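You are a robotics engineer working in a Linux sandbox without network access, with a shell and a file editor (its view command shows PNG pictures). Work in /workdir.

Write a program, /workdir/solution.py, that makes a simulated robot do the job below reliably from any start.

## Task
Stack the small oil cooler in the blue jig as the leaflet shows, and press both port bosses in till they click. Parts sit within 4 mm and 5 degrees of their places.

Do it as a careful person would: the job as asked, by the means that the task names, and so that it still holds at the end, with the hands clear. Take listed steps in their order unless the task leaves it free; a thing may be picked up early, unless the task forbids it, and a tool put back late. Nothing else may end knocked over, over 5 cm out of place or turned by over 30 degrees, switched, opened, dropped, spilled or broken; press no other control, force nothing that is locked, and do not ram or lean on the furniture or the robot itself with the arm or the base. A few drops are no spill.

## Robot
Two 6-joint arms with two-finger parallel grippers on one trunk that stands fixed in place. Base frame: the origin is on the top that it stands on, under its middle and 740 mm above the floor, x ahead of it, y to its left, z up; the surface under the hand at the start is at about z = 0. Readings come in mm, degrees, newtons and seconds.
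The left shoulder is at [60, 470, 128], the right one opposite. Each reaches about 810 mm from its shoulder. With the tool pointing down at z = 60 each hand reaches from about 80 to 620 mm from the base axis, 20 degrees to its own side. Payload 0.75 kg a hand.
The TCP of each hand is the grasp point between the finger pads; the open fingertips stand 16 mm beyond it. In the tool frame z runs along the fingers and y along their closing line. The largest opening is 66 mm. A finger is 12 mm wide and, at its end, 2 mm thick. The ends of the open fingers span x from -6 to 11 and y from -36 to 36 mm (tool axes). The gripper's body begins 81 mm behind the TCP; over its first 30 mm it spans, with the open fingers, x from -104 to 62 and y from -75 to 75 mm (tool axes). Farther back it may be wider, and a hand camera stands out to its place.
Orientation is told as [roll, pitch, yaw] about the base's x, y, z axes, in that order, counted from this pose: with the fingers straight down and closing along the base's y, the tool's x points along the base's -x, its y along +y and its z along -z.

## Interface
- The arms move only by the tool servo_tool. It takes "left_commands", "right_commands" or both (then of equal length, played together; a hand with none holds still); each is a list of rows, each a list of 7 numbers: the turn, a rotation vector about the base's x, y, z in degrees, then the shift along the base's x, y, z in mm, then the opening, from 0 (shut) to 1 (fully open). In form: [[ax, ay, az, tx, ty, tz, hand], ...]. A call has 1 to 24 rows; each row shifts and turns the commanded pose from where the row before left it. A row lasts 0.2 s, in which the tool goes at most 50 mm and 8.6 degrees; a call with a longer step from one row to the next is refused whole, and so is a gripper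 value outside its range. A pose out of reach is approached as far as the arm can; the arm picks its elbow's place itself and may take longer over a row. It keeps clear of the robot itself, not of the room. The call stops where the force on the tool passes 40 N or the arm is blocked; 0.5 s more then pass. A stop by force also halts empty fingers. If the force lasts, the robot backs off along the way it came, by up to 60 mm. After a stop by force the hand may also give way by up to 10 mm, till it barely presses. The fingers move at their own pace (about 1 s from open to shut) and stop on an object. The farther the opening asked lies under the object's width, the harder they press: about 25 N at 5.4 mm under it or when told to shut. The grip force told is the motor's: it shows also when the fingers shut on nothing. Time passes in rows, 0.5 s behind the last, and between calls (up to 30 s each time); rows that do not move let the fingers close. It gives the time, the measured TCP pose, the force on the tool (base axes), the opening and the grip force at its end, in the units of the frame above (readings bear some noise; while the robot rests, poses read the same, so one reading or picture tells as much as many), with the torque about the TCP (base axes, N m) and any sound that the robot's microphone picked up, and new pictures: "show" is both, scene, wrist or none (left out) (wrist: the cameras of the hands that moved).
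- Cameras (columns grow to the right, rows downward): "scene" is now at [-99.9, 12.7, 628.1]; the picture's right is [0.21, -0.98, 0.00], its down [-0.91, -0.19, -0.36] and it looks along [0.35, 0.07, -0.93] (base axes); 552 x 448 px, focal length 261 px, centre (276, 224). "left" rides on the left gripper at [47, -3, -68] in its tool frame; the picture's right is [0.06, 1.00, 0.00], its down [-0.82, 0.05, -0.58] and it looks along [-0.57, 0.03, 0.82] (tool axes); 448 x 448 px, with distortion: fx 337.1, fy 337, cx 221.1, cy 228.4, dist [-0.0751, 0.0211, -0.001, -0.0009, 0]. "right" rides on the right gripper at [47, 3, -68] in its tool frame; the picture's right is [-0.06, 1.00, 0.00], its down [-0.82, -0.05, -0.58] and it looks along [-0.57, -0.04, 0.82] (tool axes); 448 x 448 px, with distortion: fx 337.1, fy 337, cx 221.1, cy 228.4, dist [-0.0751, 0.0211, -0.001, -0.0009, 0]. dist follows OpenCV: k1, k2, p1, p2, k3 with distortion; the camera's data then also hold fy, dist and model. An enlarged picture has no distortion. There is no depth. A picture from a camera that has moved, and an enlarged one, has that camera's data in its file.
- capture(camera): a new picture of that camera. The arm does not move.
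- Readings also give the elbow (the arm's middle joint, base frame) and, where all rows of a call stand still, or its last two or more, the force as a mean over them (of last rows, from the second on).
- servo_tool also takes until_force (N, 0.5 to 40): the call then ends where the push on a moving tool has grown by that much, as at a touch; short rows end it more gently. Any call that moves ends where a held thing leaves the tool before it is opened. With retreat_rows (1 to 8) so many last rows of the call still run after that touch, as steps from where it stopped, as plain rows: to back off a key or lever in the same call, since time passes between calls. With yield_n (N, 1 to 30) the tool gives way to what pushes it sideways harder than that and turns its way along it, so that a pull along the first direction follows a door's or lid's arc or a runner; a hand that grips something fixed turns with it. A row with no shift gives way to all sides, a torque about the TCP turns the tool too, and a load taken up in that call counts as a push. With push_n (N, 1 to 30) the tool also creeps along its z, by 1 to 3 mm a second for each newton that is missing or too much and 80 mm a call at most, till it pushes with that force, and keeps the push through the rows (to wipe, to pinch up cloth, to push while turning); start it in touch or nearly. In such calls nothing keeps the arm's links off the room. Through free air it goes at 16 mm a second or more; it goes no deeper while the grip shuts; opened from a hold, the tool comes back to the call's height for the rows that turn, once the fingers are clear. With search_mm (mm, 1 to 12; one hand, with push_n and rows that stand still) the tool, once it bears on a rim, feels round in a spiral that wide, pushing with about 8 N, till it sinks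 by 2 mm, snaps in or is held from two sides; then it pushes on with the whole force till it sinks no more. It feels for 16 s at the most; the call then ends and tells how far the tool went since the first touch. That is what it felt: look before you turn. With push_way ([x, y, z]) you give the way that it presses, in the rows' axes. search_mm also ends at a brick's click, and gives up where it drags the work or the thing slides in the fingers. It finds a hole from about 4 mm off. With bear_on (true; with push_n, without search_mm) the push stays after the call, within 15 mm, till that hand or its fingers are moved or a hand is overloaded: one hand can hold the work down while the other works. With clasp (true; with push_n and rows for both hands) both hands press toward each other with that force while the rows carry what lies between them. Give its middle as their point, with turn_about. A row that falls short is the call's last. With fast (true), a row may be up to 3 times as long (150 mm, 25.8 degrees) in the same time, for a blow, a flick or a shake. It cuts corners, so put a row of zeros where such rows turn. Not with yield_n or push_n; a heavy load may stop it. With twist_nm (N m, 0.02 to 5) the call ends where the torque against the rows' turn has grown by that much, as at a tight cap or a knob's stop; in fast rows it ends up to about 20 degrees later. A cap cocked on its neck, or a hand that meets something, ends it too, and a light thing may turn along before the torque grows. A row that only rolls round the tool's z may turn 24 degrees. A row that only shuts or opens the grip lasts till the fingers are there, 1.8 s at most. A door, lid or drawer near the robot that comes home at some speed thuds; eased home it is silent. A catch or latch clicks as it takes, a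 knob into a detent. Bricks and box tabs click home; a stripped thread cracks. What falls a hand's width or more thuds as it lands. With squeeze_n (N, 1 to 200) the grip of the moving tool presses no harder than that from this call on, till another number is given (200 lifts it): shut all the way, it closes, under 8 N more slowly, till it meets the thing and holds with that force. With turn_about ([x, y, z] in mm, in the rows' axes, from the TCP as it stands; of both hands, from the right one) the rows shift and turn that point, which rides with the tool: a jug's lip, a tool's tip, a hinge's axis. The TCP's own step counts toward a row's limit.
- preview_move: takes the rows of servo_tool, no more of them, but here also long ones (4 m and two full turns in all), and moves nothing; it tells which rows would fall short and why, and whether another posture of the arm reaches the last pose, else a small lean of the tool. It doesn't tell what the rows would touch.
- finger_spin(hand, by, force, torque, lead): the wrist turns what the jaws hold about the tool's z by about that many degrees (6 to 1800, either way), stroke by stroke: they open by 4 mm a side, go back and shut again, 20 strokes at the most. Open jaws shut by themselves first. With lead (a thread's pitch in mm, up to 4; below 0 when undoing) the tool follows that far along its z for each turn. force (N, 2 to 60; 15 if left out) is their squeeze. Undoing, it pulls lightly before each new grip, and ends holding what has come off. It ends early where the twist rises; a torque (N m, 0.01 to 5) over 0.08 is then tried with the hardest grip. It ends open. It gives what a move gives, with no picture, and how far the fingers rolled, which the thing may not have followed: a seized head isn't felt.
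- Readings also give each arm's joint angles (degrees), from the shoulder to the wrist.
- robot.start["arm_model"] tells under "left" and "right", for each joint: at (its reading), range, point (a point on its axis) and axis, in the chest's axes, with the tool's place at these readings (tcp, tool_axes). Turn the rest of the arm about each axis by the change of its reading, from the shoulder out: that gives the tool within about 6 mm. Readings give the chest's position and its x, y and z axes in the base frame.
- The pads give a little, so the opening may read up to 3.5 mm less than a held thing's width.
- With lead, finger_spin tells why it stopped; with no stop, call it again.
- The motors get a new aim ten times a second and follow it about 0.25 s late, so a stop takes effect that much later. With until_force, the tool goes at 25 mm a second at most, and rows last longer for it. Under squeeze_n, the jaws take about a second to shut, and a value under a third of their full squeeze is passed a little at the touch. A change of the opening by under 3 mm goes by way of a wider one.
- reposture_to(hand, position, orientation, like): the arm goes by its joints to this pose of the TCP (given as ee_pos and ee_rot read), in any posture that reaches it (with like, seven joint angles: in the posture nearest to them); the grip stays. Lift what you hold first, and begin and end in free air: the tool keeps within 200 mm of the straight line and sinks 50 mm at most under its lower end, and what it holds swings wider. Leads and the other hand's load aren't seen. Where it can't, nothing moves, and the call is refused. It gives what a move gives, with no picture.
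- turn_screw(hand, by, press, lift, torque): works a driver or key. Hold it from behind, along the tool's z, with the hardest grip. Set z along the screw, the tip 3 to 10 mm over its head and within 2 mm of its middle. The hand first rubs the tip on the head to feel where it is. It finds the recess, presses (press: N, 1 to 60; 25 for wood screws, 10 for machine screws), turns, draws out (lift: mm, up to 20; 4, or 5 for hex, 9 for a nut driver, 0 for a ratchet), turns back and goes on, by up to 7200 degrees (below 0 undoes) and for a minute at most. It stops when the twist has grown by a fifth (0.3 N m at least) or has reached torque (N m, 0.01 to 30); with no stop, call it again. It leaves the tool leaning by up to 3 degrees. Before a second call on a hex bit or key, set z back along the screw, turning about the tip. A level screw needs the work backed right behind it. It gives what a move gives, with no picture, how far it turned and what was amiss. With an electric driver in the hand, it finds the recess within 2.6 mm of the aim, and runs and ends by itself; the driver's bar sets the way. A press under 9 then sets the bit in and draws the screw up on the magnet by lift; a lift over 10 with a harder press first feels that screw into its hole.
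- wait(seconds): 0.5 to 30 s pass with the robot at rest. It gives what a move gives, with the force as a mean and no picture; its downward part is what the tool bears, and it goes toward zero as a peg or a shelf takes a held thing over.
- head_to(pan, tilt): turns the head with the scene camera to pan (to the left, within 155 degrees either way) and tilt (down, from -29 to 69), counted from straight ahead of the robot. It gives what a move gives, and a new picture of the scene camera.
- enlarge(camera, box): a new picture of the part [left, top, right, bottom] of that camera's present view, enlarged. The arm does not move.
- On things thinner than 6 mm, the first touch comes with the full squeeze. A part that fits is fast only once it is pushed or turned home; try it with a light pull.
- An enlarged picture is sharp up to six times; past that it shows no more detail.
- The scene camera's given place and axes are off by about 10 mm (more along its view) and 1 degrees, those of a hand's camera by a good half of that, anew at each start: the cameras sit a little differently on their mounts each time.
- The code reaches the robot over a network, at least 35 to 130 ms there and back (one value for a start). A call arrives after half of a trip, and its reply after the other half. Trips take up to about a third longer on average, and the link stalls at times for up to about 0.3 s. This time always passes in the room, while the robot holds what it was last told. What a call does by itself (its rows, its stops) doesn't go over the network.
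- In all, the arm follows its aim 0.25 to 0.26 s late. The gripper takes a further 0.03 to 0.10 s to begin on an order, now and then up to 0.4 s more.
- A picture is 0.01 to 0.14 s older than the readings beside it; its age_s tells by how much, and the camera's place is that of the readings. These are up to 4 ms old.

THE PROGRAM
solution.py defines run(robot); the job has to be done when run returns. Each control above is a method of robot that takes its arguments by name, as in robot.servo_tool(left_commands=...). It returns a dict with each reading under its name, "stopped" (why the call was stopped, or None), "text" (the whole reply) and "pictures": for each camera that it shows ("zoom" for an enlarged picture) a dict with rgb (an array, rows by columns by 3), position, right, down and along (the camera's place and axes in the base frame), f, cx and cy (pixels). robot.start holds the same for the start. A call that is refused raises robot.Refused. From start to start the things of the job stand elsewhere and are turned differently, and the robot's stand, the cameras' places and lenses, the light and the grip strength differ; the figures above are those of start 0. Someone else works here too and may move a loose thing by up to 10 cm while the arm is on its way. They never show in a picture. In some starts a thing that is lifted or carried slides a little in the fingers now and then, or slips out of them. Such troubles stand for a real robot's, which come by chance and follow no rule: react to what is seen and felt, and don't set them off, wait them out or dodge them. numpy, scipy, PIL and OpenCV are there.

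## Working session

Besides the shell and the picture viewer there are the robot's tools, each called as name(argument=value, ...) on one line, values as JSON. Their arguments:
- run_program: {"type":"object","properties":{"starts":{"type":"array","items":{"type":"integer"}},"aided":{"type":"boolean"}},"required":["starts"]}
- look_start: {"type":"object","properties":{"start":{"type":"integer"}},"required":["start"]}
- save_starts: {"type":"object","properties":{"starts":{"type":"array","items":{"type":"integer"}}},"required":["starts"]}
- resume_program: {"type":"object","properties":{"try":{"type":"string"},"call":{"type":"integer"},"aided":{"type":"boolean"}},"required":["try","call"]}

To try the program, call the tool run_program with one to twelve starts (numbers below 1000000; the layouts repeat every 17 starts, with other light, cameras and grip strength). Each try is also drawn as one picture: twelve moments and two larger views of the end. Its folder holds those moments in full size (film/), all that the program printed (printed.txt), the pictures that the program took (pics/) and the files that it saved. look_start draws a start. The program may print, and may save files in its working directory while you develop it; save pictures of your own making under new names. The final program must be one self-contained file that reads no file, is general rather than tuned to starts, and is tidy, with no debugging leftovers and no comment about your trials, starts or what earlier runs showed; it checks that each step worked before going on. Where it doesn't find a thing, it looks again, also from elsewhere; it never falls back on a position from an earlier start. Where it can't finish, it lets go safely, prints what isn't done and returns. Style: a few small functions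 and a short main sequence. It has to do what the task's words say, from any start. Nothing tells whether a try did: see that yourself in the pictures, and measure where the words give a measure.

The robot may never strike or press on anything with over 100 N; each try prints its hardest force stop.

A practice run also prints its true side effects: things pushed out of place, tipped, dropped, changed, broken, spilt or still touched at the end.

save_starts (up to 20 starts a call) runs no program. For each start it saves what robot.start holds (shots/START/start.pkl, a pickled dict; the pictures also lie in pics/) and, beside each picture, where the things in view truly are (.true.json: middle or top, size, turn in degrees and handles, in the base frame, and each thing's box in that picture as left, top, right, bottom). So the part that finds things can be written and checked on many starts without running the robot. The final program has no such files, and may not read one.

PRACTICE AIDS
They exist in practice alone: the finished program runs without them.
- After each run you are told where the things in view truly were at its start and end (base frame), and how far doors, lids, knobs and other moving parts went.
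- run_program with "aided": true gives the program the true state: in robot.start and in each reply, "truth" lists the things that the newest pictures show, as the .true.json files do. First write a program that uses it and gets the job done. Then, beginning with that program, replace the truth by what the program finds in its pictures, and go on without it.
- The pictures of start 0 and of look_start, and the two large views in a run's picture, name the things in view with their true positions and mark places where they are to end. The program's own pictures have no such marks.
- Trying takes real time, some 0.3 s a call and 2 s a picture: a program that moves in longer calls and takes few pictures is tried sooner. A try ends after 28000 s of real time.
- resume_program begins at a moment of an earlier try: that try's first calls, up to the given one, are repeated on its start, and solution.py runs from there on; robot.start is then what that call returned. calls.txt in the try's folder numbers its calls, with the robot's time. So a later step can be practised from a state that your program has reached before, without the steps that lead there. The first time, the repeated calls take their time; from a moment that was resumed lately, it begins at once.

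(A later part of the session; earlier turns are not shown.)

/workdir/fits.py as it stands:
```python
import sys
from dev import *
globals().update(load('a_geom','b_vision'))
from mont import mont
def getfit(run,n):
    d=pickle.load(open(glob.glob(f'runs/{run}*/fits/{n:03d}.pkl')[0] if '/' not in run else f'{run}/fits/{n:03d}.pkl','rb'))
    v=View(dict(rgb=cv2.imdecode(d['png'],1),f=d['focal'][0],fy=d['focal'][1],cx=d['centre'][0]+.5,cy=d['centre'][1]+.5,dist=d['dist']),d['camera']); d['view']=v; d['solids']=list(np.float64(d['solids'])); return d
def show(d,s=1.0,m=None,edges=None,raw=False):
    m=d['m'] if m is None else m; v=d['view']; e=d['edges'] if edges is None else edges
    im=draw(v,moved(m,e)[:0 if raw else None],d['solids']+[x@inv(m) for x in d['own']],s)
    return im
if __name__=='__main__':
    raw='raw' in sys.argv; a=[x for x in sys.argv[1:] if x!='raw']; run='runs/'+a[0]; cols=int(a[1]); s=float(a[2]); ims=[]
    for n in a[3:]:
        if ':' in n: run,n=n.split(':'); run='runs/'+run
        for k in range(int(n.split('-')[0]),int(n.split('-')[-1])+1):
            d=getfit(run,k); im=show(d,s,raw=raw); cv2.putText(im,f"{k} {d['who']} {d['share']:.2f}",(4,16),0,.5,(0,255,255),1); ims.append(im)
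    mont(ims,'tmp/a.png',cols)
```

```bash
cd /workdir; grep -v scan runs/051_start131/log.txt | cut -c1-220 | head -120
```

```text
10   fit001 find_on_top 0.67 [ 0.9  0.7  2.1 -0.2 -1.8  0.6] 
10 on top jig 0.6667240149790532 [165.7   4.3  24.    0.    0.   89.5]
12   fit002 find_on_top 0.25 [ 0.   0.4  2.6 -0.7 -0.8  0.2] 
12 on top tube rack 0.254087412367416 [157.5 238.2 122.    0.    0.   82.8]
14   fit003 find_on_top 0.36 [ 0.2 -2.1 -4.  -1.  -0.3  0.1] 
14 on top fin rack 0.36027238019112373 [ 196.2 -200.2   86.     0.     0.    74.2]
15 stances [86. 76. 46. 54.]
16 stances [88. 64. 50. 57.]
16 recovered [array([165.7,   4.3,  89.5]), array([ 138.2, -260.3,   90. ]), array([  35.4, -290.9,  119.6]), array([ 78.6, 293.5,  -0.3]), array([ 21.2, 103.9,  -0. ])]
16 checkpoint 0
18 == lower tank left 0.0 [ 0.  0. 17.] 0 0 42.0
23   fit004 visit 0.56 [-2.4  2.8 -8.   0.1  5.4  0.3] 
27   fit005 fit_group 0.5 [-11.9  -0.3  -2.9   0.1   0.4   0.2] [0.4 0.4 1.  0.9 0.7 0.5]
27 !! trouble the left hand does not see the lower tank where it was
36   fit006 find_on_top 0.67 [ 0.9  0.7  2.1 -0.1 -1.8  0.6] 
36 on top jig 0.667774220720431 [165.7   4.3  24.    0.    0.   89.5]
38   fit007 find_on_top 0.25 [ 0.1  0.4  2.7 -0.7 -0.8  0.2] 
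38 on top tube rack 0.2546773835730974 [157.5 238.2 122.    0.    0.   82.7]
40   fit008 find_on_top 0.36 [ 0.1 -2.2 -4.  -1.1 -0.3  0.1] 
40 on top fin rack 0.35642535952724647 [ 196.2 -200.2   86.     0.     0.    74.3]
41 stances [86. 76. 46. 53.]
42 stances [87. 64. 50. 58.]
42 recovered [array([165.7,   4.3,  89.5]), array([ 138.2, -260.3,   89.9]), array([  35.4, -290.9,  119.6]), array([ 78.6, 293.5,  -0.2]), array([ 21.2, 103.9,  -0. ])]
44 == lower tank left -10.0 [ 0.  0. 17.] 0 0 42.0
48   fit009 visit 0.56 [-2.4  2.8 -8.   0.2  5.4  0.3] 
52   fit010 fit_group 0.46 [ 6.  -6.3 -7.1 -0.1  0.1 -0.1] [0.2 0.4 0.8 0.9 0.7 0.6]
52 !! trouble the left hand does not see the lower tank where it was
62   fit011 find_on_top 0.67 [ 0.9  0.7  2.  -0.1 -1.8  0.6] 
62 on top jig 0.6654572199059744 [165.7   4.3  24.    0.    0.   89.5]
64   fit012 find_on_top 0.25 [ 0.3  0.1  1.6 -0.6 -0.6  0.2] 
64 on top tube rack 0.25404660888719427 [157.5 238.2 122.    0.    0.   82.8]
66   fit013 find_on_top 0.36 [ 0.1 -2.1 -4.  -1.  -0.3  0.1] 
66 on top fin rack 0.3566375429419511 [ 196.2 -200.2   86.     0.     0.    74.3]
67 stances [86. 76. 45. 53.]
68 stances [88. 64. 49. 58.]
68 recovered [array([165.7,   4.3,  89.5]), array([ 138.2, -260.3,   89.9]), array([  35.4, -290.8,  119.6]), array([ 78.6, 293.5,  -0.3]), array([ 21.2, 103.9,  -0. ])]
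70 == lower tank right 0.0 [ 0.  0. 17.] 0 180 42.0
75   fit014 visit 0.56 [ 4.8 -1.8 -6.5  0.6 -6.2  0.7] 
79   fit015 fit_group 0.69 [10.2  4.8 -2.9  0.1  0.1  0.4] [0.3 0.3 0.8 0.9 0.6 0.4]
82 gripped t 190.0 gap 53.7 F [1.1, -2.3, 1.8] fix [13.5 10.6 11. ] [ 6.   4.8 -0.7] 
83 lifted t 192.6 gap 53.7 F [0.2, 3.0, -3.2] fix [13.5 10.6 11. ] [ 6.   4.8 -0.7] 
84   fit016 see_held 0.79 [ 3.6  0.3  0.5 -0.  -0.3  0.3] [0.3 0.2 0.3 0.7 0.3 0.3]
86 over t 195.2 gap 53.7 F [-0.3, -6.6, -3.1] err [-5.3  1.7 -6.3  0.5  1.2  0.2] fix [ 14.3 -15.5   4.1] [ 7.5 -1.1 -1.3] 
87   fit017 see_held 0.68 [-0.2 -0.1  0.3 -0.   0.2  0.1] [0.3 0.2 0.4 0.5 0.3 0.3]
87   fit018 see_held 0.68 [-0.2 -0.1  0.4 -0.   0.3  0.2] [0.3 0.2 0.4 0.7 0.3 0.3]
87   fit019 see_held 0.68 [-0.2 -0.1  0.4 -0.   0.3  0.2] [0.3 0.2 0.4 0.7 0.3 0.3]
90   fit020 see_held 0.74 [ 0.1  0.1 -0.2  0.  -0.1 -0.1] [0.3 0.2 0.3 0.5 0.3 0.2]
90   fit021 fit_group 0.89 [ 0.   2.   1.2 -0.  -0.4 -0.1] [0.8 1.1 0.6 1.1 0.6 0.4]
91   fit022 measure 0.66 [ 0.3 -0.6  0.2  0.4  0.1 -0.1] [0.4 0.5 0.7 0.6 0.6 0.4]
91 first t 199.0 gap 53.7 F [-1.7, -6.7, -4.0] err [-0.9 -1.7 -1.7  0.6  0.7 -0.4] fix [ 18.6 -13.2   3. ] [ 7.9 -0.6 -1.4] 
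94   fit023 see_held 0.68 [ 0. -0. -0.  0. -0. -0.] [0.3 0.2 0.4 0.5 0.4 0.3]
94   fit024 fit_group 0.94 [ 0.2  0.6 -0.8  0.1 -0.   0. ] [0.6 0.4 0.5 0.4 0.3 0.3]
95   fit025 measure 0.61 [ 0.2  0.2 -0.2 -0.2 -0.1 -0. ] [0.4 0.4 0.6 0.5 0.5 0.3]
95 hover t 202.4 gap 53.7 F [0.9, 4.7, -3.3] err [ 0.3 -0.4 -0.  -0.4  0.1 -0.3] fix [ 17.9 -13.3   3.7] [ 7.6 -0.6 -1.2] 
96 lowered 2 t 205.0 gap 53.7 F [0.1, -0.2, -2.2] err [-0.6 -0.   2.1  0.2 -0.  -0.1] fix [ 17.9 -13.3   3.7] [ 7.6 -0.6 -1.2] 
97 lowered -2 t 206.4 gap 53.7 F [-0.2, -4.4, -0.2] err [-0.6  0.2  0.2  0.1 -0.2 -0.1] fix [ 17.9 -13.3   3.7] [ 7.6 -0.6 -1.2] 
102   fit026 shows 0.7 [-0.3  0.4 -0.  -0.  -0.1 -0. ] [0.4 0.5 0.5 0.5 0.9 0.5]
102 lower tank placed 1 [-0.3  0.4 -0.  -0.  -0.1 -0. ]
102 checkpoint 1
104 == tube 1 left 10.0 [ 0.  0. 76.] 0 180 57.99999999999999
111   fit027 visit 0.82 [ 4.6  3.4 -1.4 -0.1 -0.6  0.3] 
111   fit028 fit_group 0.71 [-0.8 -0.1 -0.4 -0.  -0.1 -0. ] [0.2 0.3 0.6 0.3 0.3 0.2]
115   fit029 fit_group 0.68 [ 0.5  1.   1.1  0.1 -1.3 -0.3] [0.2 0.2 0.6 0.3 0.5 0.4]
119 gripped t 240.1 gap 34.3 F [1.6, -1.0, 0.2] fix [ 2.2 -4.5 -1.2] [-2.2  2.4 -0.8] 
120 lifted t 243.1 gap 34.3 F [-0.9, -0.2, -3.8] fix [ 2.2 -4.5 -1.2] [-2.2  2.4 -0.8] 
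121   fit030 see_held 0.74 [ 1.9  0.4 -0.9 -0.1  1.2 -0.1] [0.7 0.2 0.5 0.3 0.5 0.9]
121   fit031 see_held 0.49 [ 2.5 -0.1  9.   0.5  0.1  0.4] [0.9 0.3 0.7 0.4 0.7 1.9]
123 over t 248.3 gap 34.3 F [-0.6, 6.8, -2.6] err [ 3.3  2.5  1.1  1.2 -0.7 -0. ] fix [-0.6 -1.1 -2.5] [-1.9  1.8 -1.2] 
124   fit032 see_held 0.78 [ 0.   0.  -0.1  0.   0.2  0.1] [0.5 0.2 0.3 0.2 0.4 0.5]
127   fit033 see_held 0.79 [ 0.   0.   0.  -0.  -0.1  0. ] [0.5 0.2 0.3 0.2 0.4 0.5]
127   fit034 fit_group 0.63 [ 0.3 -0.1  0.   0.4 -0.  -0.1] [0.6 0.7 1.2 0.7 0.8 0.6]
128   fit035 measure 0.71 [-0.   0.2  0.2 -0.1  0.1  0. ] [0.6 0.8 1.3 0.8 0.9 0.8]
128 first t 251.2 gap 34.3 F [-0.7, 3.8, -1.3] err [-1.  -1.  -0.9 -0.7  0.2 -0.1] fix [ 1.9 -1.3 -2.2] [-1.5  2.  -1.1] 
136   fit036 see_held 0.79 [ 0.1 -0.  -0.  -0.   0.  -0. ] [0.5 0.2 0.4 0.2 0.4 0.5]
136   fit037 fit_group 0.65 [-0.   0.1  0.1  0.  -0.   0. ] [0.4 0.4 0.7 0.4 0.4 0.3]
137   fit038 measure 0.83 [ 0.   0.1  0.1 -0.  -0.   0. ] [0.6 0.6 0.9 0.5 0.6 0.6]
137 hover t 261.3 gap 34.3 F [-0.6, 0.8, -1.9] err [ 0.7 -0.5  0.4 -0.1 -0.1  0.2] fix [ 2.  -1.4 -2.3] [-1.4  2.1 -1.1] 
138 lowered 8.0 t 264.0 gap 34.3 F [-1.3, 6.7, -3.0] err [ 0.6  0.  12.2 -0.  -0.4 -0.2] fix [ 2.  -1.4 -2.3] [-1.4  2.1 -1.1] 
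139 lowered -2 t 266.0 gap 34.3 F [0.3, -3.0, 1.1] err [ 1.4  0.7  0.3  0.2 -0.4 -0.2] fix [ 2.  -1.4 -2.3] [-1.4  2.1 -1.1] 
144   fit039 shows 0.79 [ 0.5  0.7  0.  -0.1  0.  -0.4] [0.7 1.1 0.5 0.5 0.4 0.7]
144 tube 1 placed 1 [ 0.5  0.7  0.  -0.1  0.  -0.4]
148 ALL DONE
148 cpu 36
```

```bash
cd /workdir; cat src/i_act.py; cat src/j_main.py
```

```text
# ---------------------------------------------------------------- looking and picking

def park(bench, hand):
    hand.opening = FULL_GAP
    if not hand.parked:
        travel(bench, hand, pose(320, 0.96 * hand.points[0, 1], 260, ry=15) @ DOWN)
    hand.parked = True


def stand_back(bench, hand):
    """Takes the hand out of the head camera's view of the jig."""
    roll = hand.joints[5]
    joints = hand.joints_for(pose(290, 0.64 * hand.points[0, 1], 275) @ DOWN)
    travel(bench, hand, hand.tool_at(np.r_[joints[:5], roll]))


def tie(hand, thing, share, seen, least):
    """Ties the hand's readings to a thing that its camera has seen at some pose."""
    if share < (0.35 if thing.shape in (JIG, TUBE_RACK, FIN_RACK) or is_tipped(thing.pose) else least):
        raise Trouble(f"the {hand.side} hand does not see the {thing.name} where it was")
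    hand.correct(seen, thing.pose)


def sight_in(bench, hand, thing, view, about, spread):
    """Ties the hand more finely to a thing and all in it; spread is how far off the pose about may be."""
    seen, share, _ = bench.fit_group(thing, view, hand.solids() + FEET, about, spread)
    tie(hand, thing, share, seen @ inv(about) @ thing.pose, 0.62)


def look_at(bench, hand, point, yaw, size):
    """Takes the hand to where its camera sees a thing of some size at a point; gives the picture."""
    for turn, pitch, distance in itertools.product((0, 35, -35, 180), (-10, 0, -25, 15, -40), (2.3, 2.9)):
        sight = hand.eye[:3, 3] + (distance + size / 400) * (TIP - hand.eye[:3, 3])
        tool = pose(*point, rz=yaw + turn) @ pose(ry=-pitch) @ DOWN @ pose(*-sight)
        joints = posture(hand, tool)
        if (joints is not None and clearance(apply(tool, hand.outside()), ROBOT + bench.solids()) > 25
                and reachable(hand, joints, joints, 0)):
            hand.opening = FULL_GAP
            travel(bench, hand, tool)
            return hand.view()
    return None


def visit(bench, hand, thing, yaw):
    """Ties the hand to a thing by a view of the whole of it, unless it has been there before."""
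    if hand.work_at(thing):
        return
    shape = bench.outline(thing)
    middle = apply(thing.pose, (0, 0, shape.edges[:, 2].mean()))
    nearer = middle + 0.35 * shape.size[0] * unit((hand.points[0] - middle) * (1, 1, 0))
    view = look_at(bench, hand, middle, yaw, shape.size[0]) or look_at(bench, hand, nearer, yaw, shape.size[0])
    if not view:
        raise Trouble(f"the {hand.side} hand gets no view of the {thing.name}")
    solids = hand.solids() + FEET + bench.solids(thing)
    if is_tipped(thing.pose):
        middle = apply(thing.pose, RING)
        share, m = locate_boss(view, middle, pose(*-middle[:2]) @ thing.pose, solids)
        return tie(hand, thing, share, pose(*apply(m, (0, 0, middle[2])) - middle) @ thing.pose, 0.55)
    span = 40 if thing in bench.loose else 55
    tilt = 0.3 if thing in bench.racks else 3       # a rack's narrow base tells little of a tilt; what stands in it does
    share, seen = locate(shape, thing.pose, [view], span, 8, solids, (8, tilt, tilt), lifts=(-12, 0, 12))
    if shape in BROAD and share > 0.65 and (thing.pose[2, 3] > 5 or seen[2, 2] < np.cos(6 * DEG)):
        thing.lay(seen)     # it has fallen onto something, so the tilt is its own
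    tie(hand, thing, share, seen, 0.5)
    if shape is not thing.shape:
        view.camera = hand.tool @ hand.eye
        sight_in(bench, hand, thing, view, raised(thing.pose, shape.size[2]), (4, 4, 5, 2, 2, 1))


def slide_out(bench, thing):
    """The shortest slide that frees a part which lies close in at an arm's base."""
    def cost(shift):
        corners = apply(thing.pose, thing.shape.corners) + shift
        near = np.linalg.norm(corners[:, None, :2] - BASES, axis=2).min()
        return np.linalg.norm(shift) + 5 * max(0, 128 - near) + 5 * max(0, 6 - clearance(corners, bench.solids(thing)))

    if thing.rack or thing.pose[2, 3] > 5:
        return np.zeros(3)
    return min(cloud(range(-48, 49, 8), range(-48, 49, 8), [0]), key=cost)


def pick(bench, way):
    thing, hand, base = way.thing, way.hand, way.thing.rack or way.thing
    thing.tried.append(way)
    hand.opening = FULL_GAP
    visit(bench, hand, base, yaw_of(thing.pose))
    tool = raised(thing.pose @ way.grasp @ leaning(way.lean), 2.5 * is_tipped(thing.pose))      # the tips stay off the table
    slide, slant = slide_out(bench, thing), not thing.rack
    top = level(thing.pose, apply(thing.pose, thing.shape.corners)[:, 2].max())
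    far, middling, near = (backed(tool, top[2, 3] - apply(tool, TIP)[2] + gap, slant) for gap in (45, 18, 6))
    travel(bench, hand, far)
    hand.move(middling)
    view = hand.view(apply(top, cloud((-35, 35), (-35, 35), [0])) if thing.shape is BOSS else None)
    sight_in(bench, hand, base, view, top, (5, 5, 4, 1, 1, 2))
    hand.opening = opening_for(thing.shape)
    hand.move(near, 60)
    hand.settle(near, TIP, (1.5, 1.5, 4, 1, 1, 1))
    hand.approach(tool, 60)
    hand.settle(tool, TIP, (1, 1, 1.2, 0.8, 0.8, 0.8))
    hand.grip(0)
    dbg(hand, 'gripped')
    if not hand.grips(thing):
        raise Trouble(f"the fingers missed the {thing.name}")
    before, lift = thing.pose, lift_for(thing)
    hand.thing, thing.home = thing, (thing.rack, thing.local if thing.rack else pose(*slide) @ before)
    hand.hold = inv(hand.tool @ leaning(-way.lean)) @ before
    thing.lay(None)
    if slide.any():
        hand.move(pose(*slide[:2], 2) @ hand.tool, 40, free=False)
    track = hand.straight(raised(hand.tool, 28), 50)
    hand.follow(track + hand.straight(backed(hand.tool, lift, slant), 150, track[-1]))
    dbg(hand, 'lifted')
    see_held(bench, hand, close_view(hand), GRIPPED, SUNK)


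# ---------------------------------------------------------------- placing

# How far a part may shift and turn in the fingers; only a strip is long enough to be held still once it has sunk.
STEADY, ROCKED, GRIPPED = (1, 0.5, 1, 0.5, 1, 0.5), (1.5, 0.5, 1.5, 0.5, 3, 0.5), (2, 1, 2, 1, 2.5, 1)
SLIPS = TURNED, SLID, SUNK = (2, 1, 2.3, 1, 5, 9), (4, 1, 5, 1, 3, 3), (3, 1, 5, 1, 3, 3)
NUDGES = np.array(2 * [(0, 0), (0, 0), (-0.7, -0.8), (0.7, 0.8), (-0.7, 0.8), (0.7, -0.8)])     # the aim's offset at each try
SKID = np.array([0.8, 0])       # how far the soft arm gives, away from its camera, as a boss touches down


def see_held(bench, hand, view, *spreads):
    """Measures how the part sits in the fingers, by wider searches where the first fits badly; gives the covariance."""
    thing, pads = hand.thing, pose(*apply(inv(hand.hold), PAD))
    guess, eye, solids = hand.load @ pads, apply(inv(hand.load), view.camera[:3, 3]), hand.solids() + bench.solids()
    best, lead, doubt = 0.35, 0.06, covariance(spreads[0])
    for spread, shape in itertools.product(spreads, thing.shape.twins):
        if best < 0.75 and (spread != SUNK or isinstance(shape, Strip)):
            edges, own = moved(inv(pads), shape.outline(eye)), [s @ pads for s in shape.solids]
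            m, share, left = fit(edges, guess @ pose(z=-16 * (spread == SUNK)), view, solids, own, spread)
            share -= 0.1 * shape.belied(m @ inv(pads), view, solids)
            if share > best + lead:
                best, doubt, thing.shape = share, left, shape
                lead = 0 if spread in SLIPS and isinstance(shape, Strip) else 0.06
                hand.hold = inv(hand.tool) @ shape.sharpen(m @ inv(pads), view)
    lever = np.eye(6)
    lever[:3, 3:] = np.cross(np.eye(3), pads[:3, 3]) * DEG
    return lever @ doubt @ lever.T


def close_view(hand):
    """The hand's picture, enlarged to the held part and what is next to it."""
    shape = hand.thing.shape
    return hand.view(apply(hand.load, shape.corners + (24, 10, 0) * np.sign(shape.corners)))


def measure(bench, hand, spread, slips=()):
    """Finds where the held part is over its place, by the hand's camera and, where it can tell, by the head's."""
    view, small = hand.view(), hand.thing.shape in (FIN, TURNED_FIN, BOSS)
    least = ROCKED if slips and hand.thing.shape is BOSS else STEADY
    doubt = see_held(bench, hand, close_view(hand) if small else view, least, *slips)
    shape, load = hand.thing.shape, hand.load
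    seen, share, rest = bench.fit_group(bench.cover if shape is BOSS else hand.place, view,
                                        hand.solids() + [s @ inv(load) for s in shape.solids], load, spread)
    if share > 0.35:
        hand.correct(seen, load)
    if small or hand.place is not bench.jig:
        return
    doubt += (rest if share > 0.35 else covariance(spread)) + covariance((0.4, 0.4, 0.4, 0.2, 0.2, 0.2))
    load, view = hand.load, bench.zoom_on(shape, hand.load, 25 if shape is COVER else 15)
    seen, share, _ = fit(shape.outline(apply(inv(load), view.camera[:3, 3])), load, view,
                         hand.solids(True) + bench.solids(), shape.solids, doubt)
    if share > 0.45 and abs(offset(load, seen)[3:]).max() > 3:      # so large a turn can only be one in the fingers
        hand.hold = inv(hand.tool) @ seen
    elif share > 0.45:
        hand.correct(load, seen)
    if shape is COVER:
        blocking = hand.solids(True) + [s @ inv(hand.load) for s in shape.solids] + bench.solids(bench.header)
        seen, share, _ = fit(HEADER_AND_CORNERS, bench.header.pose, view, blocking, HEADER.solids, (2, 1, 0.1, 0.1, 0.1, 0.4))
        if share > 0.5:
            bench.header.lay(seen, bench.jig)


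def align(bench, hand, goal):
    """Brings the held part to the pose that goal gives, measuring anew till it is seen there."""
    allowed = np.array((1, 1, 2, 0.9, 0.9, 1.2))
    for _ in range(4):
        hand.settle(goal() @ inv(hand.hold), hand.hold[:3, 3], 0.75 * allowed)
        measure(bench, hand, (1.2, 1.2, 1, 0.4, 0.4, 0.4))
        dbg(hand, 'hover', goal())
        if abs(offset(hand.load, goal()) / allowed).max() < 1:
            break


def lower(hand, seat, height, speed=25):
    """Lowers the held part to a height over its seat; gives the height that it has got to."""
    hand.approach(raised(seat, height) @ inv(hand.hold), speed, free=False)
    dbg(hand, f'lowered {height}', seat)
    return (hand.load - seat)[2, 3]


def has_landed(hand, seat, height):
    """Whether the hand bears on something, short of a height over the seat."""
    return (hand.load - seat)[2, 3] > height + 2.5 and hand.reply[hand.side + "_wrist_force"][2] > 7


def make_flush(hand, seat, height, allowed):
    """Brings a fin flush with its neighbours at a height; tells whether the hand hangs free there."""
    for _ in range(5):
        if has_landed(hand, seat, height):
            return False
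        hand.settle(raised(seat, height) @ inv(hand.hold), hand.hold[:3, 3] + (0, 0, -40), allowed, 1)
    return not has_landed(hand, seat, height)


def ease_home(hand, seat):
    """Takes a fin the last of the way down, or till a finger lands on its neighbour; let go, it slides home.

    The fingers may hug the neighbours by now, so the fin is not drawn out again, whatever stops the hand.
    """
    with contextlib.suppress(Trouble):
        if make_flush(hand, seat, 20, (0.7, 1.2, 4, 1, 1, 2)):
            lower(hand, seat, -2, 40)
            if abs(apply(inv(seat), hand.load[:3, 3])[1]) > 1.3 and not has_landed(hand, seat, 3):
                lower(hand, seat, 4)
                make_flush(hand, seat, 4, (0.9, 4, 4, 2, 2, 3))
    dbg(hand, 'eased', seat)


def enter(hand, seat, entry, nudge):
    """Feeds the part into its seat by stages; tells whether it got home."""
    height = lower(hand, seat @ pose(*nudge), entry - 14)
    if not isinstance(hand.thing.shape, Fin):
        return height < max(entry - 6, 1.4) and lower(hand, seat @ pose(*nudge), -2, 40) < 8
    if height > entry - 8.5 or has_landed(hand, seat, entry - 14) or lower(hand, seat, 20, 50) > 35:
        return False
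    ease_home(hand, seat)
    return True


def has_clicked(hand):
    """Whether a boss was heard to snap in, and not to pop out again."""
    return hand.sounds.rfind("snap") > hand.sounds.rfind("pop")


def press_in(hand, seat):
    """Feels lightly for a boss's port, and presses it home once it has entered; tells whether it stays there."""
    entered = SPIGOT - 0.7
    if any(lower(hand, seat @ pose(-back), 2.5) < entered for back in (0, 1.2, 2.4)):
        seat = seat @ pose(apply(inv(seat), hand.load[:3, 3])[0].clip(-1.2, 0))
        for height in (0, -5, -9, -13):
            if has_clicked(hand) or lower(hand, seat, height) > entered:
                break
    if has_clicked(hand):
        hand.grip(opening_for(BOSS))
    if hand.opening and not has_clicked(hand):
        hand.grip(0)
    return has_clicked(hand)


def let_go(hand, m, rack, clear):
    """Leaves the held part at a pose, and draws the fingers up to a height."""
    hand.grip(opening_for(hand.thing.shape))
    hand.thing.lay(m, rack)
    hand.thing = None
    if not rack:
        hand.move(hand.tool @ pose(z=-20), 40, free=False)
    hand.move(raised(hand.tool, clear - apply(hand.tool, TIP)[2]), 80)


def place(bench, hand, step, turn, height):
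    """Carries the held part to a height over its seat, sets it in, and lets go."""
    thing, base = hand.thing, step.support.rack or step.support

    def seat(above=0.0, nudge=(0, 0)):
        return step.support.pose @ step.seat @ pose(rz=turn) @ pose(*nudge, above)

    hand.work_at(base)
    hand.sounds = ""
    over = seat(height - seat()[2, 3])
    travel(bench, hand, over @ inv(hand.hold))
    dbg(hand, 'over', over)
    see_held(bench, hand, close_view(hand), STEADY, *SLIPS)
    hand.settle(over @ inv(hand.hold), hand.hold[:3, 3], (2.5, 2.5, 4, 2, 2, 2))
    # A boss would hide its port, so it first hovers beside it.
    aside = 22 * (thing.shape is BOSS) * unit(-hand.tool[:3, 0] * (1, 1, 0))
    for attempt, nudge in enumerate(NUDGES - SKID * (thing.shape is BOSS)):
        hand.move(pose(*aside) @ seat(step.entry + 14) @ inv(hand.hold))
        measure(bench, hand, (4, 4, 3, 1.2, 1.2, 1.5), SLIPS if attempt else ())
        dbg(hand, 'first', seat(step.entry + 14))
        hand.move(seat(step.entry + 4, nudge) @ inv(hand.hold), 60)
        align(bench, hand, lambda: seat(step.entry + 4, nudge))
        if not hand.grips(thing):
            raise Trouble(f"the {thing.name} has left the fingers")
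        if press_in(hand, seat(0, nudge)) if thing.shape is BOSS else enter(hand, seat(), step.entry, nudge):
            return let_go(hand, seat(), base, seat(max(thing.shape.size[2], step.entry) + 20)[2, 3])
    raise Trouble(f"the {thing.name} does not go in")


def set_down(bench, hand, m):
    """Stands the held part on the table, feeling for it."""
    travel(bench, hand, raised(m, 60) @ inv(hand.hold))
    lower(hand, m, 14, 80)
    hand.settle(raised(m, 14) @ inv(hand.hold), hand.hold[:3, 3], (3, 3, 2, 1, 1, 3))
    for height in range(10, -15, -2):
        if lower(hand, m, height) > height + 2.5 or hand.reply[hand.side + "_wrist_force"][2] > 9:
            break
    let_go(hand, pose(*(hand.load - m)[:2, 3]) @ m, None, hand.thing.shape.size[2] + 50)


def rides_on_rim(bench, seat, seen):
    """Whether an end of the upper tank shows to one side of the header's tray, as it does when it is up on the rim."""
    eye, ends = apply(inv(seat), bench.whole.camera[:3, 3]), (-COVER.size[0] / 2, COVER.size[0] / 2)
    return any(abs(on_table(inv(seat) @ seen @ pose(x), COVER.size[2], eye)[1, 3]) > 1.7 for x in ends)


def check(bench, hand, thing):
    """Makes sure that the part has stayed in its seat, and takes note of how a broad one lies."""
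    stand_back(bench, hand)
    seat, seen = thing.pose, bench.shows(thing)
    if seen is None:
        park(bench, hand)
        seen = bench.shows(thing)
    if seen is None or thing.shape is BOSS and not has_clicked(hand):
        thing.lay(None)
        raise Trouble(f"the {thing.name} is not in its place")
    note(thing.name, 'placed', 1, twist(inv(seat) @ seen))
    if thing.shape in BROAD:
        thing.lay(level(seen, seat[2, 3]), bench.jig)
    if thing.shape is COVER and rides_on_rim(bench, seat, seen):
        raise Trouble(f"the {thing.name} rides on the header plate's rim")


# ---------------------------------------------------------------- the job

# Parts to take one from, the thing that carries its seat, the seat on that, and the height of the seat's mouth.
Step = namedtuple("Step", "things support seat entry")
TRIES = 6


def steps(bench):
    """The leaflet's steps. Tubes go in from the right and fins from the left, away from the hand that brings them."""
    yield Step([bench.tank], bench.jig, pose(z=JIG_FLOOR), 16)
    left = np.sign(bench.tank.pose[1, 0])
    for things, places in ((bench.tubes, TUBE_SLOTS), (bench.plates, PLATE_SLOTS)):
        for x in places:
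            yield Step(things, bench.tank, pose(left * x, 0, 30 - SLOT_DEPTH), SLOT_DEPTH)
    for x in FIN_GAPS:
        yield Step(bench.fins, bench.tank, pose(-left * x, 0, 30), 94)
    yield Step([bench.header], bench.tank, pose(z=110), 14)
    yield Step([bench.cover], bench.header, pose(z=HEADER_FLOOR), 6)
    bench.cover.shape = SEATED_COVER
    for x in PORTS:
        yield Step(bench.bosses, bench.cover, pose(x, 0, 32 - SPIGOT), SPIGOT)


def make_room(bench, hands, hand):
    for other in hands:
        if other is not hand:
            park(bench, other)


def free_spots(bench, thing, stances, served):
    """Poses of a part in the clear and in one of some stances, the nearest first, at which served gives a way for it."""
    old, obstacles = thing.pose, ROBOT + bench.solids(thing)
    shifts = sorted(cloud(range(-20, 361, 25), range(-350, 351, 25), [0]),
                    key=lambda p: np.linalg.norm(p - old[:3, 3]) + 3 * max(0, 240 - np.linalg.norm(p[:2] - BASES, axis=1).min()))
    shifts = [p for p in shifts if clearance(apply(stances[0], thing.shape.corners) + p, obstacles) > 35]
    for shift, stance in itertools.product(shifts[:40:2], stances):
        thing.lay(pose(*shift) @ stance)
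        good = served()
        thing.lay(old)
        if good:
            yield pose(*shift) @ stance


def move_aside(bench, hands, thing, served, stances=None):
    """Moves a part to a spot where it can be taken, by default upright; tells whether there was a way."""
    stances = stances or [pose(rz=yaw_of(thing.pose))]
    for spot in itertools.islice(free_spots(bench, thing, stances, served), 3 + 3 * len(stances)):
        way = choose(bench, hands, [thing], spot, 0)
        if way:
            note('== aside', way.hand.side, thing.name, way.pitch, apply(way.grasp, PAD), way.lean, twist(thing.pose), twist(spot))
            make_room(bench, hands, way.hand)
            pick(bench, way)
            set_down(bench, way.hand, spot @ pose(rz=way.turn))
            thing.tried.clear()
            for hand in hands:
                hand.fixes.pop(thing, None)
            return True
    return False


def bring_out(bench, hands, thing, served):
    """Stands a part where served gives a way for it; a tipped boss may first need room, or to be laid on its side."""
    def can_turn_to(*stances):
        return lambda: any(choose(bench, hands, [thing], pose(*thing.pose[:2, 3]) @ stance, 0) for stance in stances)

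    sides = [pose(rz=turn) @ ON_SIDE for turn in range(0, 360, 45)]
    for _ in range(3):
        if move_aside(bench, hands, thing, served) or not is_tipped(thing.pose):
            return
        if not (move_aside(bench, hands, thing, can_turn_to(UPRIGHT), sides)
                or move_aside(bench, hands, thing, can_turn_to(*sides), [UPSIDE_DOWN])):
            return


def fit_in(bench, hands, step):
    """Does one step of the leaflet. A part that an earlier try has left in the seat is checked; the upper tank is set anew."""
    seat = step.support.pose @ step.seat
    there = [t for t in step.things if t.rack is bench.jig and np.linalg.norm((t.pose - seat)[:3, 3]) < 8]
    if there and there[0].shape is not COVER:
        return check(bench, there[0].tried[-1].hand, there[0])
    things = there or sorted([t for t in step.things if t.rack is not bench.jig], key=lambda t: t.pose[1, 3])

    def plan():
        return choose(bench, hands, things[::max(1, len(things) - 1)], seat, step.entry)

    way = plan()
    if not way and not things[0].rack:
        bring_out(bench, hands, things[0], plan)
        way = plan()
    if not way:
        raise Trouble(f"no hand can take the {things[0].name} to its place")
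    note('==', way.thing.name, way.hand.side, float(way.pitch), apply(way.grasp, PAD), *way[4:])
    make_room(bench, hands, way.hand)
    pick(bench, way)
    place(bench, way.hand, step, way.turn, way.height)
    check(bench, way.hand, way.thing)


def way_when_stacked(bench, hands, boss):
    """Whether a boss would get to the ports once the stack stands."""
    later = copy.copy(bench)
    later.things = [bench.jig, bench.wall, bench.leaflet, *bench.racks, *bench.bosses, Thing("stack", STACK, HERE, bench.jig)]
    return all(choose(later, hands, [boss], bench.jig.pose @ pose(x, 0, 160.1), SPIGOT) for x in PORTS)


def free_boss(bench, hands, boss):
    """Moves a boss away from where the stack would shut it in."""
    if not way_when_stacked(bench, hands, boss):
        bring_out(bench, hands, boss, lambda: way_when_stacked(bench, hands, boss))


def put_back(bench, hand):
    """Returns the held part to where it was taken from."""
    rack, m = hand.thing.home
    if rack:
        place(bench, hand, Step([], rack, m, rack.shape.size[2] - RACK_FLOOR), 0, 145)
    else:
        hand.work_at(hand.thing)
        set_down(bench, hand, m)


def free_hands(bench, hands):
    """Lifts the hands out of the work, puts back what they hold, and parks them."""
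    for hand in hands:
        if hand.parked:
            continue
        if "out of reach" in hand.reply["text"]:
            back_off(hand)
        if not (hand.thing and hand.grips(hand.thing)):
            hand.thing = None
            hand.grip(FULL_GAP)
        lowest = apply(hand.tool, hand.outside())[:, 2].min()
        for rise in np.linspace(max(150 - lowest, 30), 0, 6):
            if posture(hand, raised(hand.tool, rise)) is not None:
                hand.move(raised(hand.tool, rise), 80, free=False)
                break
        if hand.thing:
            put_back(bench, hand)
        park(bench, hand)


def search(bench, hands, missing):
    """Looks with the hands' cameras for things that the head camera did not find, first where they were last."""
    spots = [t.spot * (1, 1, 0) for t in missing if t.spot.any()] + list(cloud((40, 190, 330), (-320, -110, 110, 320), [0]))
    while missing and spots:
        spots.sort(key=lambda spot: -np.linalg.norm(spot - missing[0].spot))
        spot = spots.pop()
        hand = hands[int(spot[1] < 0)]
        make_room(bench, hands, hand)
        hand.work_at(bench.jig)
        view = look_at(bench, hand, spot, np.degrees(np.arctan2(*(spot - hand.points[0])[1::-1])), 200)
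        if view:
            bench.find(missing, [view], hand.solids())
            for boss in [thing for thing in missing if thing.shape is BOSS]:
                bench.find_stance(boss, view, hand.solids())
            missing = [thing for thing in missing if thing.local is None]
    if missing:
        raise Trouble(f"the {missing[0].name} is nowhere to be seen")


def find_again(bench, loose):
    """Looks anew for the loose parts with the head camera; a boss that another part now covers is left where it was."""
    bosses = {thing: thing.local for thing in loose if thing.shape is BOSS}
    for thing in bench.find(loose, bench.overview()):
        if thing.shape in BROAD:
            bench.find_on_top(thing)
    others = [thing for thing in loose if thing not in bosses and thing.local is not None]
    for boss, before in bosses.items():
        if before is not None and any(overlap(BOSS, before, other.shape, other.pose) for other in others):
            boss.lay(before)
        else:
            bench.find_stance(boss, bench.zoom(boss.spot + cloud((-110, 110), (-110, 110), [0])))


def recover(bench, hands):
    """Frees the hands after a mishap, and looks anew for the parts."""
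    free_hands(bench, hands)
    if bench.jig.local is None:
        return
    loose = [t for t in bench.loose if not t.rack]
    for hand, thing in itertools.product(hands, loose + bench.racks):
        hand.work_at(bench.jig)
        hand.fixes.pop(thing, None)
    find_again(bench, loose)
    search(bench, hands, [thing for thing in loose if thing.local is None])
    note('recovered', [twist(t.pose)[[0, 1, 5]] for t in loose])
    for thing in [t for t in bench.things if t.local is None and t.home[0]]:
        thing.rack, thing.local = thing.home
        if bench.shows(thing) is None:
            thing.lay(None)
            raise Trouble(f"the {thing.name} has fallen")


def persist(bench, hands, action, *what):
    """Does something, and after a mishap sorts things out and tries again."""
    for attempt in range(TRIES):
        try:
            if attempt:
                recover(bench, hands)
            return action(bench, hands, *what)
        except (Trouble, bench.robot.Refused) as trouble:
            note('!! trouble', trouble)
            if attempt == TRIES - 1:
                raise


def get_bearings(bench, hands):
    """Finds everything on the table, and ties both hands to the empty jig."""
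    for hand in hands:
        park(bench, hand)
        note(hand.find_fingers())
    missing = bench.survey()
    note('missing', [t.name for t in missing])
    note(*[f"{t.name}{twist(t.pose)[[0, 1, 5]].round()}" for t in bench.known() if not t.rack])
    for hand in hands:
        visit(bench, hand, bench.jig, 90 * -np.sign(hand.points[0, 1]))
        park(bench, hand)
    search(bench, hands, [thing for thing in missing if thing is not bench.leaflet])


def assemble(bench, hands):
    persist(bench, hands, get_bearings)
    for boss in bench.bosses:
        persist(bench, hands, free_boss, boss)
    for i, step in enumerate(steps(bench)):
        checkpoint(bench, hands, i)
        persist(bench, hands, fit_in, step)
    print("The cooler is stacked, and both bosses have clicked in.")
    note('ALL DONE')


def run(robot):
    bench = Bench(robot)
    hands = [Hand(robot, side, bench.wall) for side in ("left", "right")]
    try:
        assemble(bench, hands)
    except (Trouble, robot.Refused) as trouble:
        left = [t.name for t in bench.loose + bench.tubes + bench.plates + bench.fins if t.rack is not bench.jig]
        print(f"Not finished: {trouble}. Not in place: {', '.join(left)}.")
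    try:
        free_hands(bench, hands)
    except (Trouble, robot.Refused) as trouble:
        print(f"The hands are not parked: {trouble}.")
    bench.overview()
```

```bash
cd /workdir; python3 fits.py 051_start131 3 0.8 1 4 5 14 15 16; cat src/g_bench.py
```

```text
# ---------------------------------------------------------------- the bench as the head camera sees it

BASES = np.array([(60, -470), (60, 470)])
FEET = [block(pose(*base), a, a, 0, z) for base in BASES for a, z in ((190, 12), (130, 160))]
PLINTH = [(161, 490, 8), (161, 428, 8), (102, 369, 0), (16, 369, 0), (-31, 416, 0)]      # the left base plate's inner rim
PLINTHS = Shape((200, 980, 8), [line(a, b, np.cross((0, 0, side), b - a), DARK, 5) for side in (1, -1)
                                for rim in [np.array(PLINTH) * (1, side, 1)] for a, b in zip(rim, rim[1:])])
TRUNK_FOOT = block(HERE, 105, 105, 0, 30)
ROBOT = [*FEET, TRUNK_FOOT, block(HERE, 60, 60, 0, 900)]


class Thing:
    """A part with its last known pose; one that stands in a rack or in the jig keeps its pose within that."""

    def __init__(self, name, shape, local=None, rack=None):
        self.name, self.shape, self.local, self.rack = name, shape, local, rack
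        self.home = rack, local     # where it was taken from
        self.spot = np.zeros(3)     # where it was last
        self.tried = []             # the ways of taking it that have not got it anywhere

    @property
    def pose(self):
        return self.rack.pose @ self.local if self.rack else self.local

    def lay(self, m, rack=None):
        self.local, self.rack = inv(rack.pose) @ m if rack else m, rack
        self.spot = self.spot if m is None else m[:3, 3]

    def solids(self):
        return [s @ inv(self.pose) for s in self.shape.solids]

    def outline(self, view):
        return moved(self.pose, self.shape.outline(apply(inv(self.pose), view.camera[:3, 3])))


class Bench:
    def __init__(self, robot):
        self.robot, self.levelling = robot, HERE
        self.jig, self.leaflet = Thing("jig", JIG), Thing("leaflet", LEAFLET)
        self.wall = Thing("wall", WALL, pose(330, BASES[0, 1] - 150))       # taken to be close by till it is seen
        self.tank, self.header, self.cover = Thing("lower tank", TANK), Thing("header plate", HEADER), Thing("upper tank", COVER)
        self.bosses = [Thing(f"boss {i}", BOSS) for i in (1, 2)]
        self.racks = [Thing("tube rack", TUBE_RACK), Thing("fin rack", FIN_RACK)]
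        self.tubes, self.plates, self.fins = (
            [Thing(f"{name} {i + 1}", shape, pose(x, 0, RACK_FLOOR), rack) for i, x in enumerate(places)]
            for name, shape, places, rack in (("tube", TUBE, RACK_TUBES, self.racks[0]),
                                              ("side plate", PLATE, RACK_PLATES, self.racks[0]),
                                              ("fin strip", FIN, RACK_FINS, self.racks[1])))
        self.loose = [self.tank, self.header, self.cover, *self.bosses]
        self.things = [self.jig, self.wall, self.leaflet, *self.loose, *self.racks, *self.tubes, *self.plates, *self.fins]
        self.whole = None

    def known(self, but=()):
        """The things that stand at a known place, without some and what stands in those."""
        return [t for t in self.things if (t.rack or t).local is not None and t not in but and t.rack not in but]

    def solids(self, *but):
        return [s for t in self.known(but) for s in t.solids()]

    def group(self, thing):
        """A thing and what stands in it."""
        return [thing] + [t for t in self.things if t.rack is thing]

    def outline(self, thing):
        """The shape of a thing together with what stands in it."""
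        items = [(t.shape, t.local) for t in self.group(thing)[1:]]
        return joined(thing.shape, items) if items else thing.shape

    def fit_group(self, thing, view, solids, about, spread):
        """Fits a thing with all in it, as moving with the pose about; gives what fit gives."""
        group = self.group(thing)
        edges = moved(inv(about), np.vstack([t.outline(view) for t in group]))
        return fit(edges, about, view, solids + self.solids(thing), [s @ about for t in group for s in t.solids()], spread)

    def levelled(self, picture):
        view = View(picture)
        view.camera = self.levelling @ view.camera
        return view

    def zoom(self, points):
        return self.levelled(self.robot.enlarge(camera="scene", box=self.whole.box(points))["pictures"]["zoom"])

    def zoom_on(self, shape, m, margin=15):
        return self.zoom(apply(m, shape.corners + margin * np.sign(shape.corners - (0, 0, 1))))

    def overview(self):
        self.whole = self.levelled(self.robot.head_to(pan=0, tilt=69)["pictures"]["scene"])
        return [self.zoom(cloud((-110, 440), ys, [20])) for ys in ((-20, 490), (-490, 20))] + [self.whole]

    def find(self, things, views, solids=()):
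        """Looks for the things all over the table; the best fits take their places first. Gives those not found."""
        shapes, solids = {thing: self.outline(thing) for thing in things}, [*solids, *FEET, *self.solids(*things)]
        fits, eye = {shape: scan(shape, views, solids) for shape in set(shapes.values())}, views[0].camera[:3, 3]
        for thing in things:
            thing.lay(None)
        for share, m, thing in sorted([(*fit, t) for t in things for fit in fits[shapes[t]]],
                                      key=lambda fit: (-fit[0], np.linalg.norm(fit[1][:3, 3] - fit[2].spot))):
            if thing.local is None and share > (0.45 if thing in self.racks else 0.68) and not any(
                    overlap(thing.shape, m, t.shape, t.pose) or overlap(t.shape, t.pose, thing.shape, m)
                    for t in self.known([self.wall])):
                thing.lay(on_table(m, thing.shape.edges[:, 2].mean(), eye))
        return [thing for thing in things if thing.local is None]

    def find_on_top(self, thing):
        """Looks for a fallen part on top of the racks, and of the jig with all that is in it."""
        best, shape = 0.62, thing.shape
        for under in [self.jig, *self.racks]:
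            top = raised(under.pose, self.outline(under).size[2])
            wide = self.zoom(apply(top, cloud((-190, 190), (-130, 130), [0])))
            _, m = max(scan(shape, [wide], FEET, [top[:3, 3]]), key=lambda fit: fit[0])
            share, m = locate(shape, m, [self.zoom_on(shape, m)], 8, 3, FEET, (8, 3, 3))
            m = on_table(inv(top) @ m, shape.edges[:, 2].mean(), apply(inv(top), wide.camera[:3, 3]))
            note('on top', under.name, share, twist(top @ m))
            if share > best and (abs(m[:2, 3]) < under.shape.size[:2] / 2 + 10).all():
                best = share
                thing.lay(top @ m)

    def find_stance(self, boss, view, solids=()):
        """Finds how a boss rests where it has been seen, or else anywhere around where it was last."""
        shifts = [0] if boss.local is not None else cloud((-70, 0, 70), (-70, 0, 70), [0])
        solids = [*solids, *FEET, TRUNK_FOOT, *self.solids(boss)]
        turns = [range(0, 360, 12 if abs(stance[2, 2]) < 0.9 else 360) for stance in STANCES]
        fits = [(*locate_boss(view, boss.spot + shift, stance, solids, its_turns), stance)
                for shift in shifts for stance, its_turns in zip(STANCES, turns)]
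        note('stances', np.round(np.reshape([f[0] for f in fits], (-1, 4)).max(0) * 100))
        share, m, stance = max(fits, key=lambda fit: fit[0])
        if share > 0.56:
            boss.lay(on_table(m, 14, view.camera[:3, 3]) @ stance)

    def shows(self, thing):
        """Whether the head camera sees a part where it is taken to be; gives the pose that it sees, or None."""
        shape, m = thing.shape, thing.pose
        view = self.zoom_on(shape, m)
        seen, share, _ = fit(shape.outline(apply(inv(m), view.camera[:3, 3])), m, view, self.solids(thing), shape.solids,
                             (2.5, 2.5, 0.5, 0.5, 1, 1))
        return seen if shape.shows(m, view, share) else None

    def find_wall(self, view):
        """The wall on the right stands where the table ends."""
        (score, m), = Plan([view], (330, -720), 330, 0, 3).search(WALL.edges, pose(330, -770), (3, 170), range(-6, 7), count=1)
        if score > 0.25:
            self.wall.lay(m)

    def realign(self, views, change):
        """Learns that all that the head camera shows is truly moved by change."""
        self.levelling = change @ self.levelling
        for view in views:
            view.camera = change @ view.camera

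    def survey(self):
        """Levels the camera by the jig, centres it by the arms' base plates, and finds all else; gives what is missing."""
        views = self.overview()
        share, m = max(scan(JIG, views, []), key=lambda fit: fit[0])
        if share < 0.6:
            raise Trouble("the jig is nowhere to be seen")
        close = self.zoom(apply(m, JIG.corners * 1.1))
        m = refine(JIG.edges, m, [close], own=JIG.solids, spread=(20, 20, 20, 1, 1, 5), prior=level(m, m[2, 3]))[0]
        self.realign(views, level(m) @ inv(m))
        share, plinths = locate(PLINTHS, HERE, views, 36, 3, spread=(3, 0.3, 0.05), cell=2.5)
        note('plinths', share, twist(plinths))
        change = inv(level(plinths)) if share > 0.4 else HERE
        self.realign(views, change)
        self.jig.lay(change @ level(m))
        self.find_wall(self.whole)
        return [thing for group in ([self.leaflet], self.loose, self.racks) for thing in self.find(group, views)]


def on_table(m, z, eye):
    """Slides a fitted pose along the line of sight to its point at height z, down onto the table."""
    point = apply(m, (0, 0, z))
    return pose(*(eye + (point - eye) * (z - eye[2]) / (point[2] - eye[2]))[:2], rz=yaw_of(m))
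```

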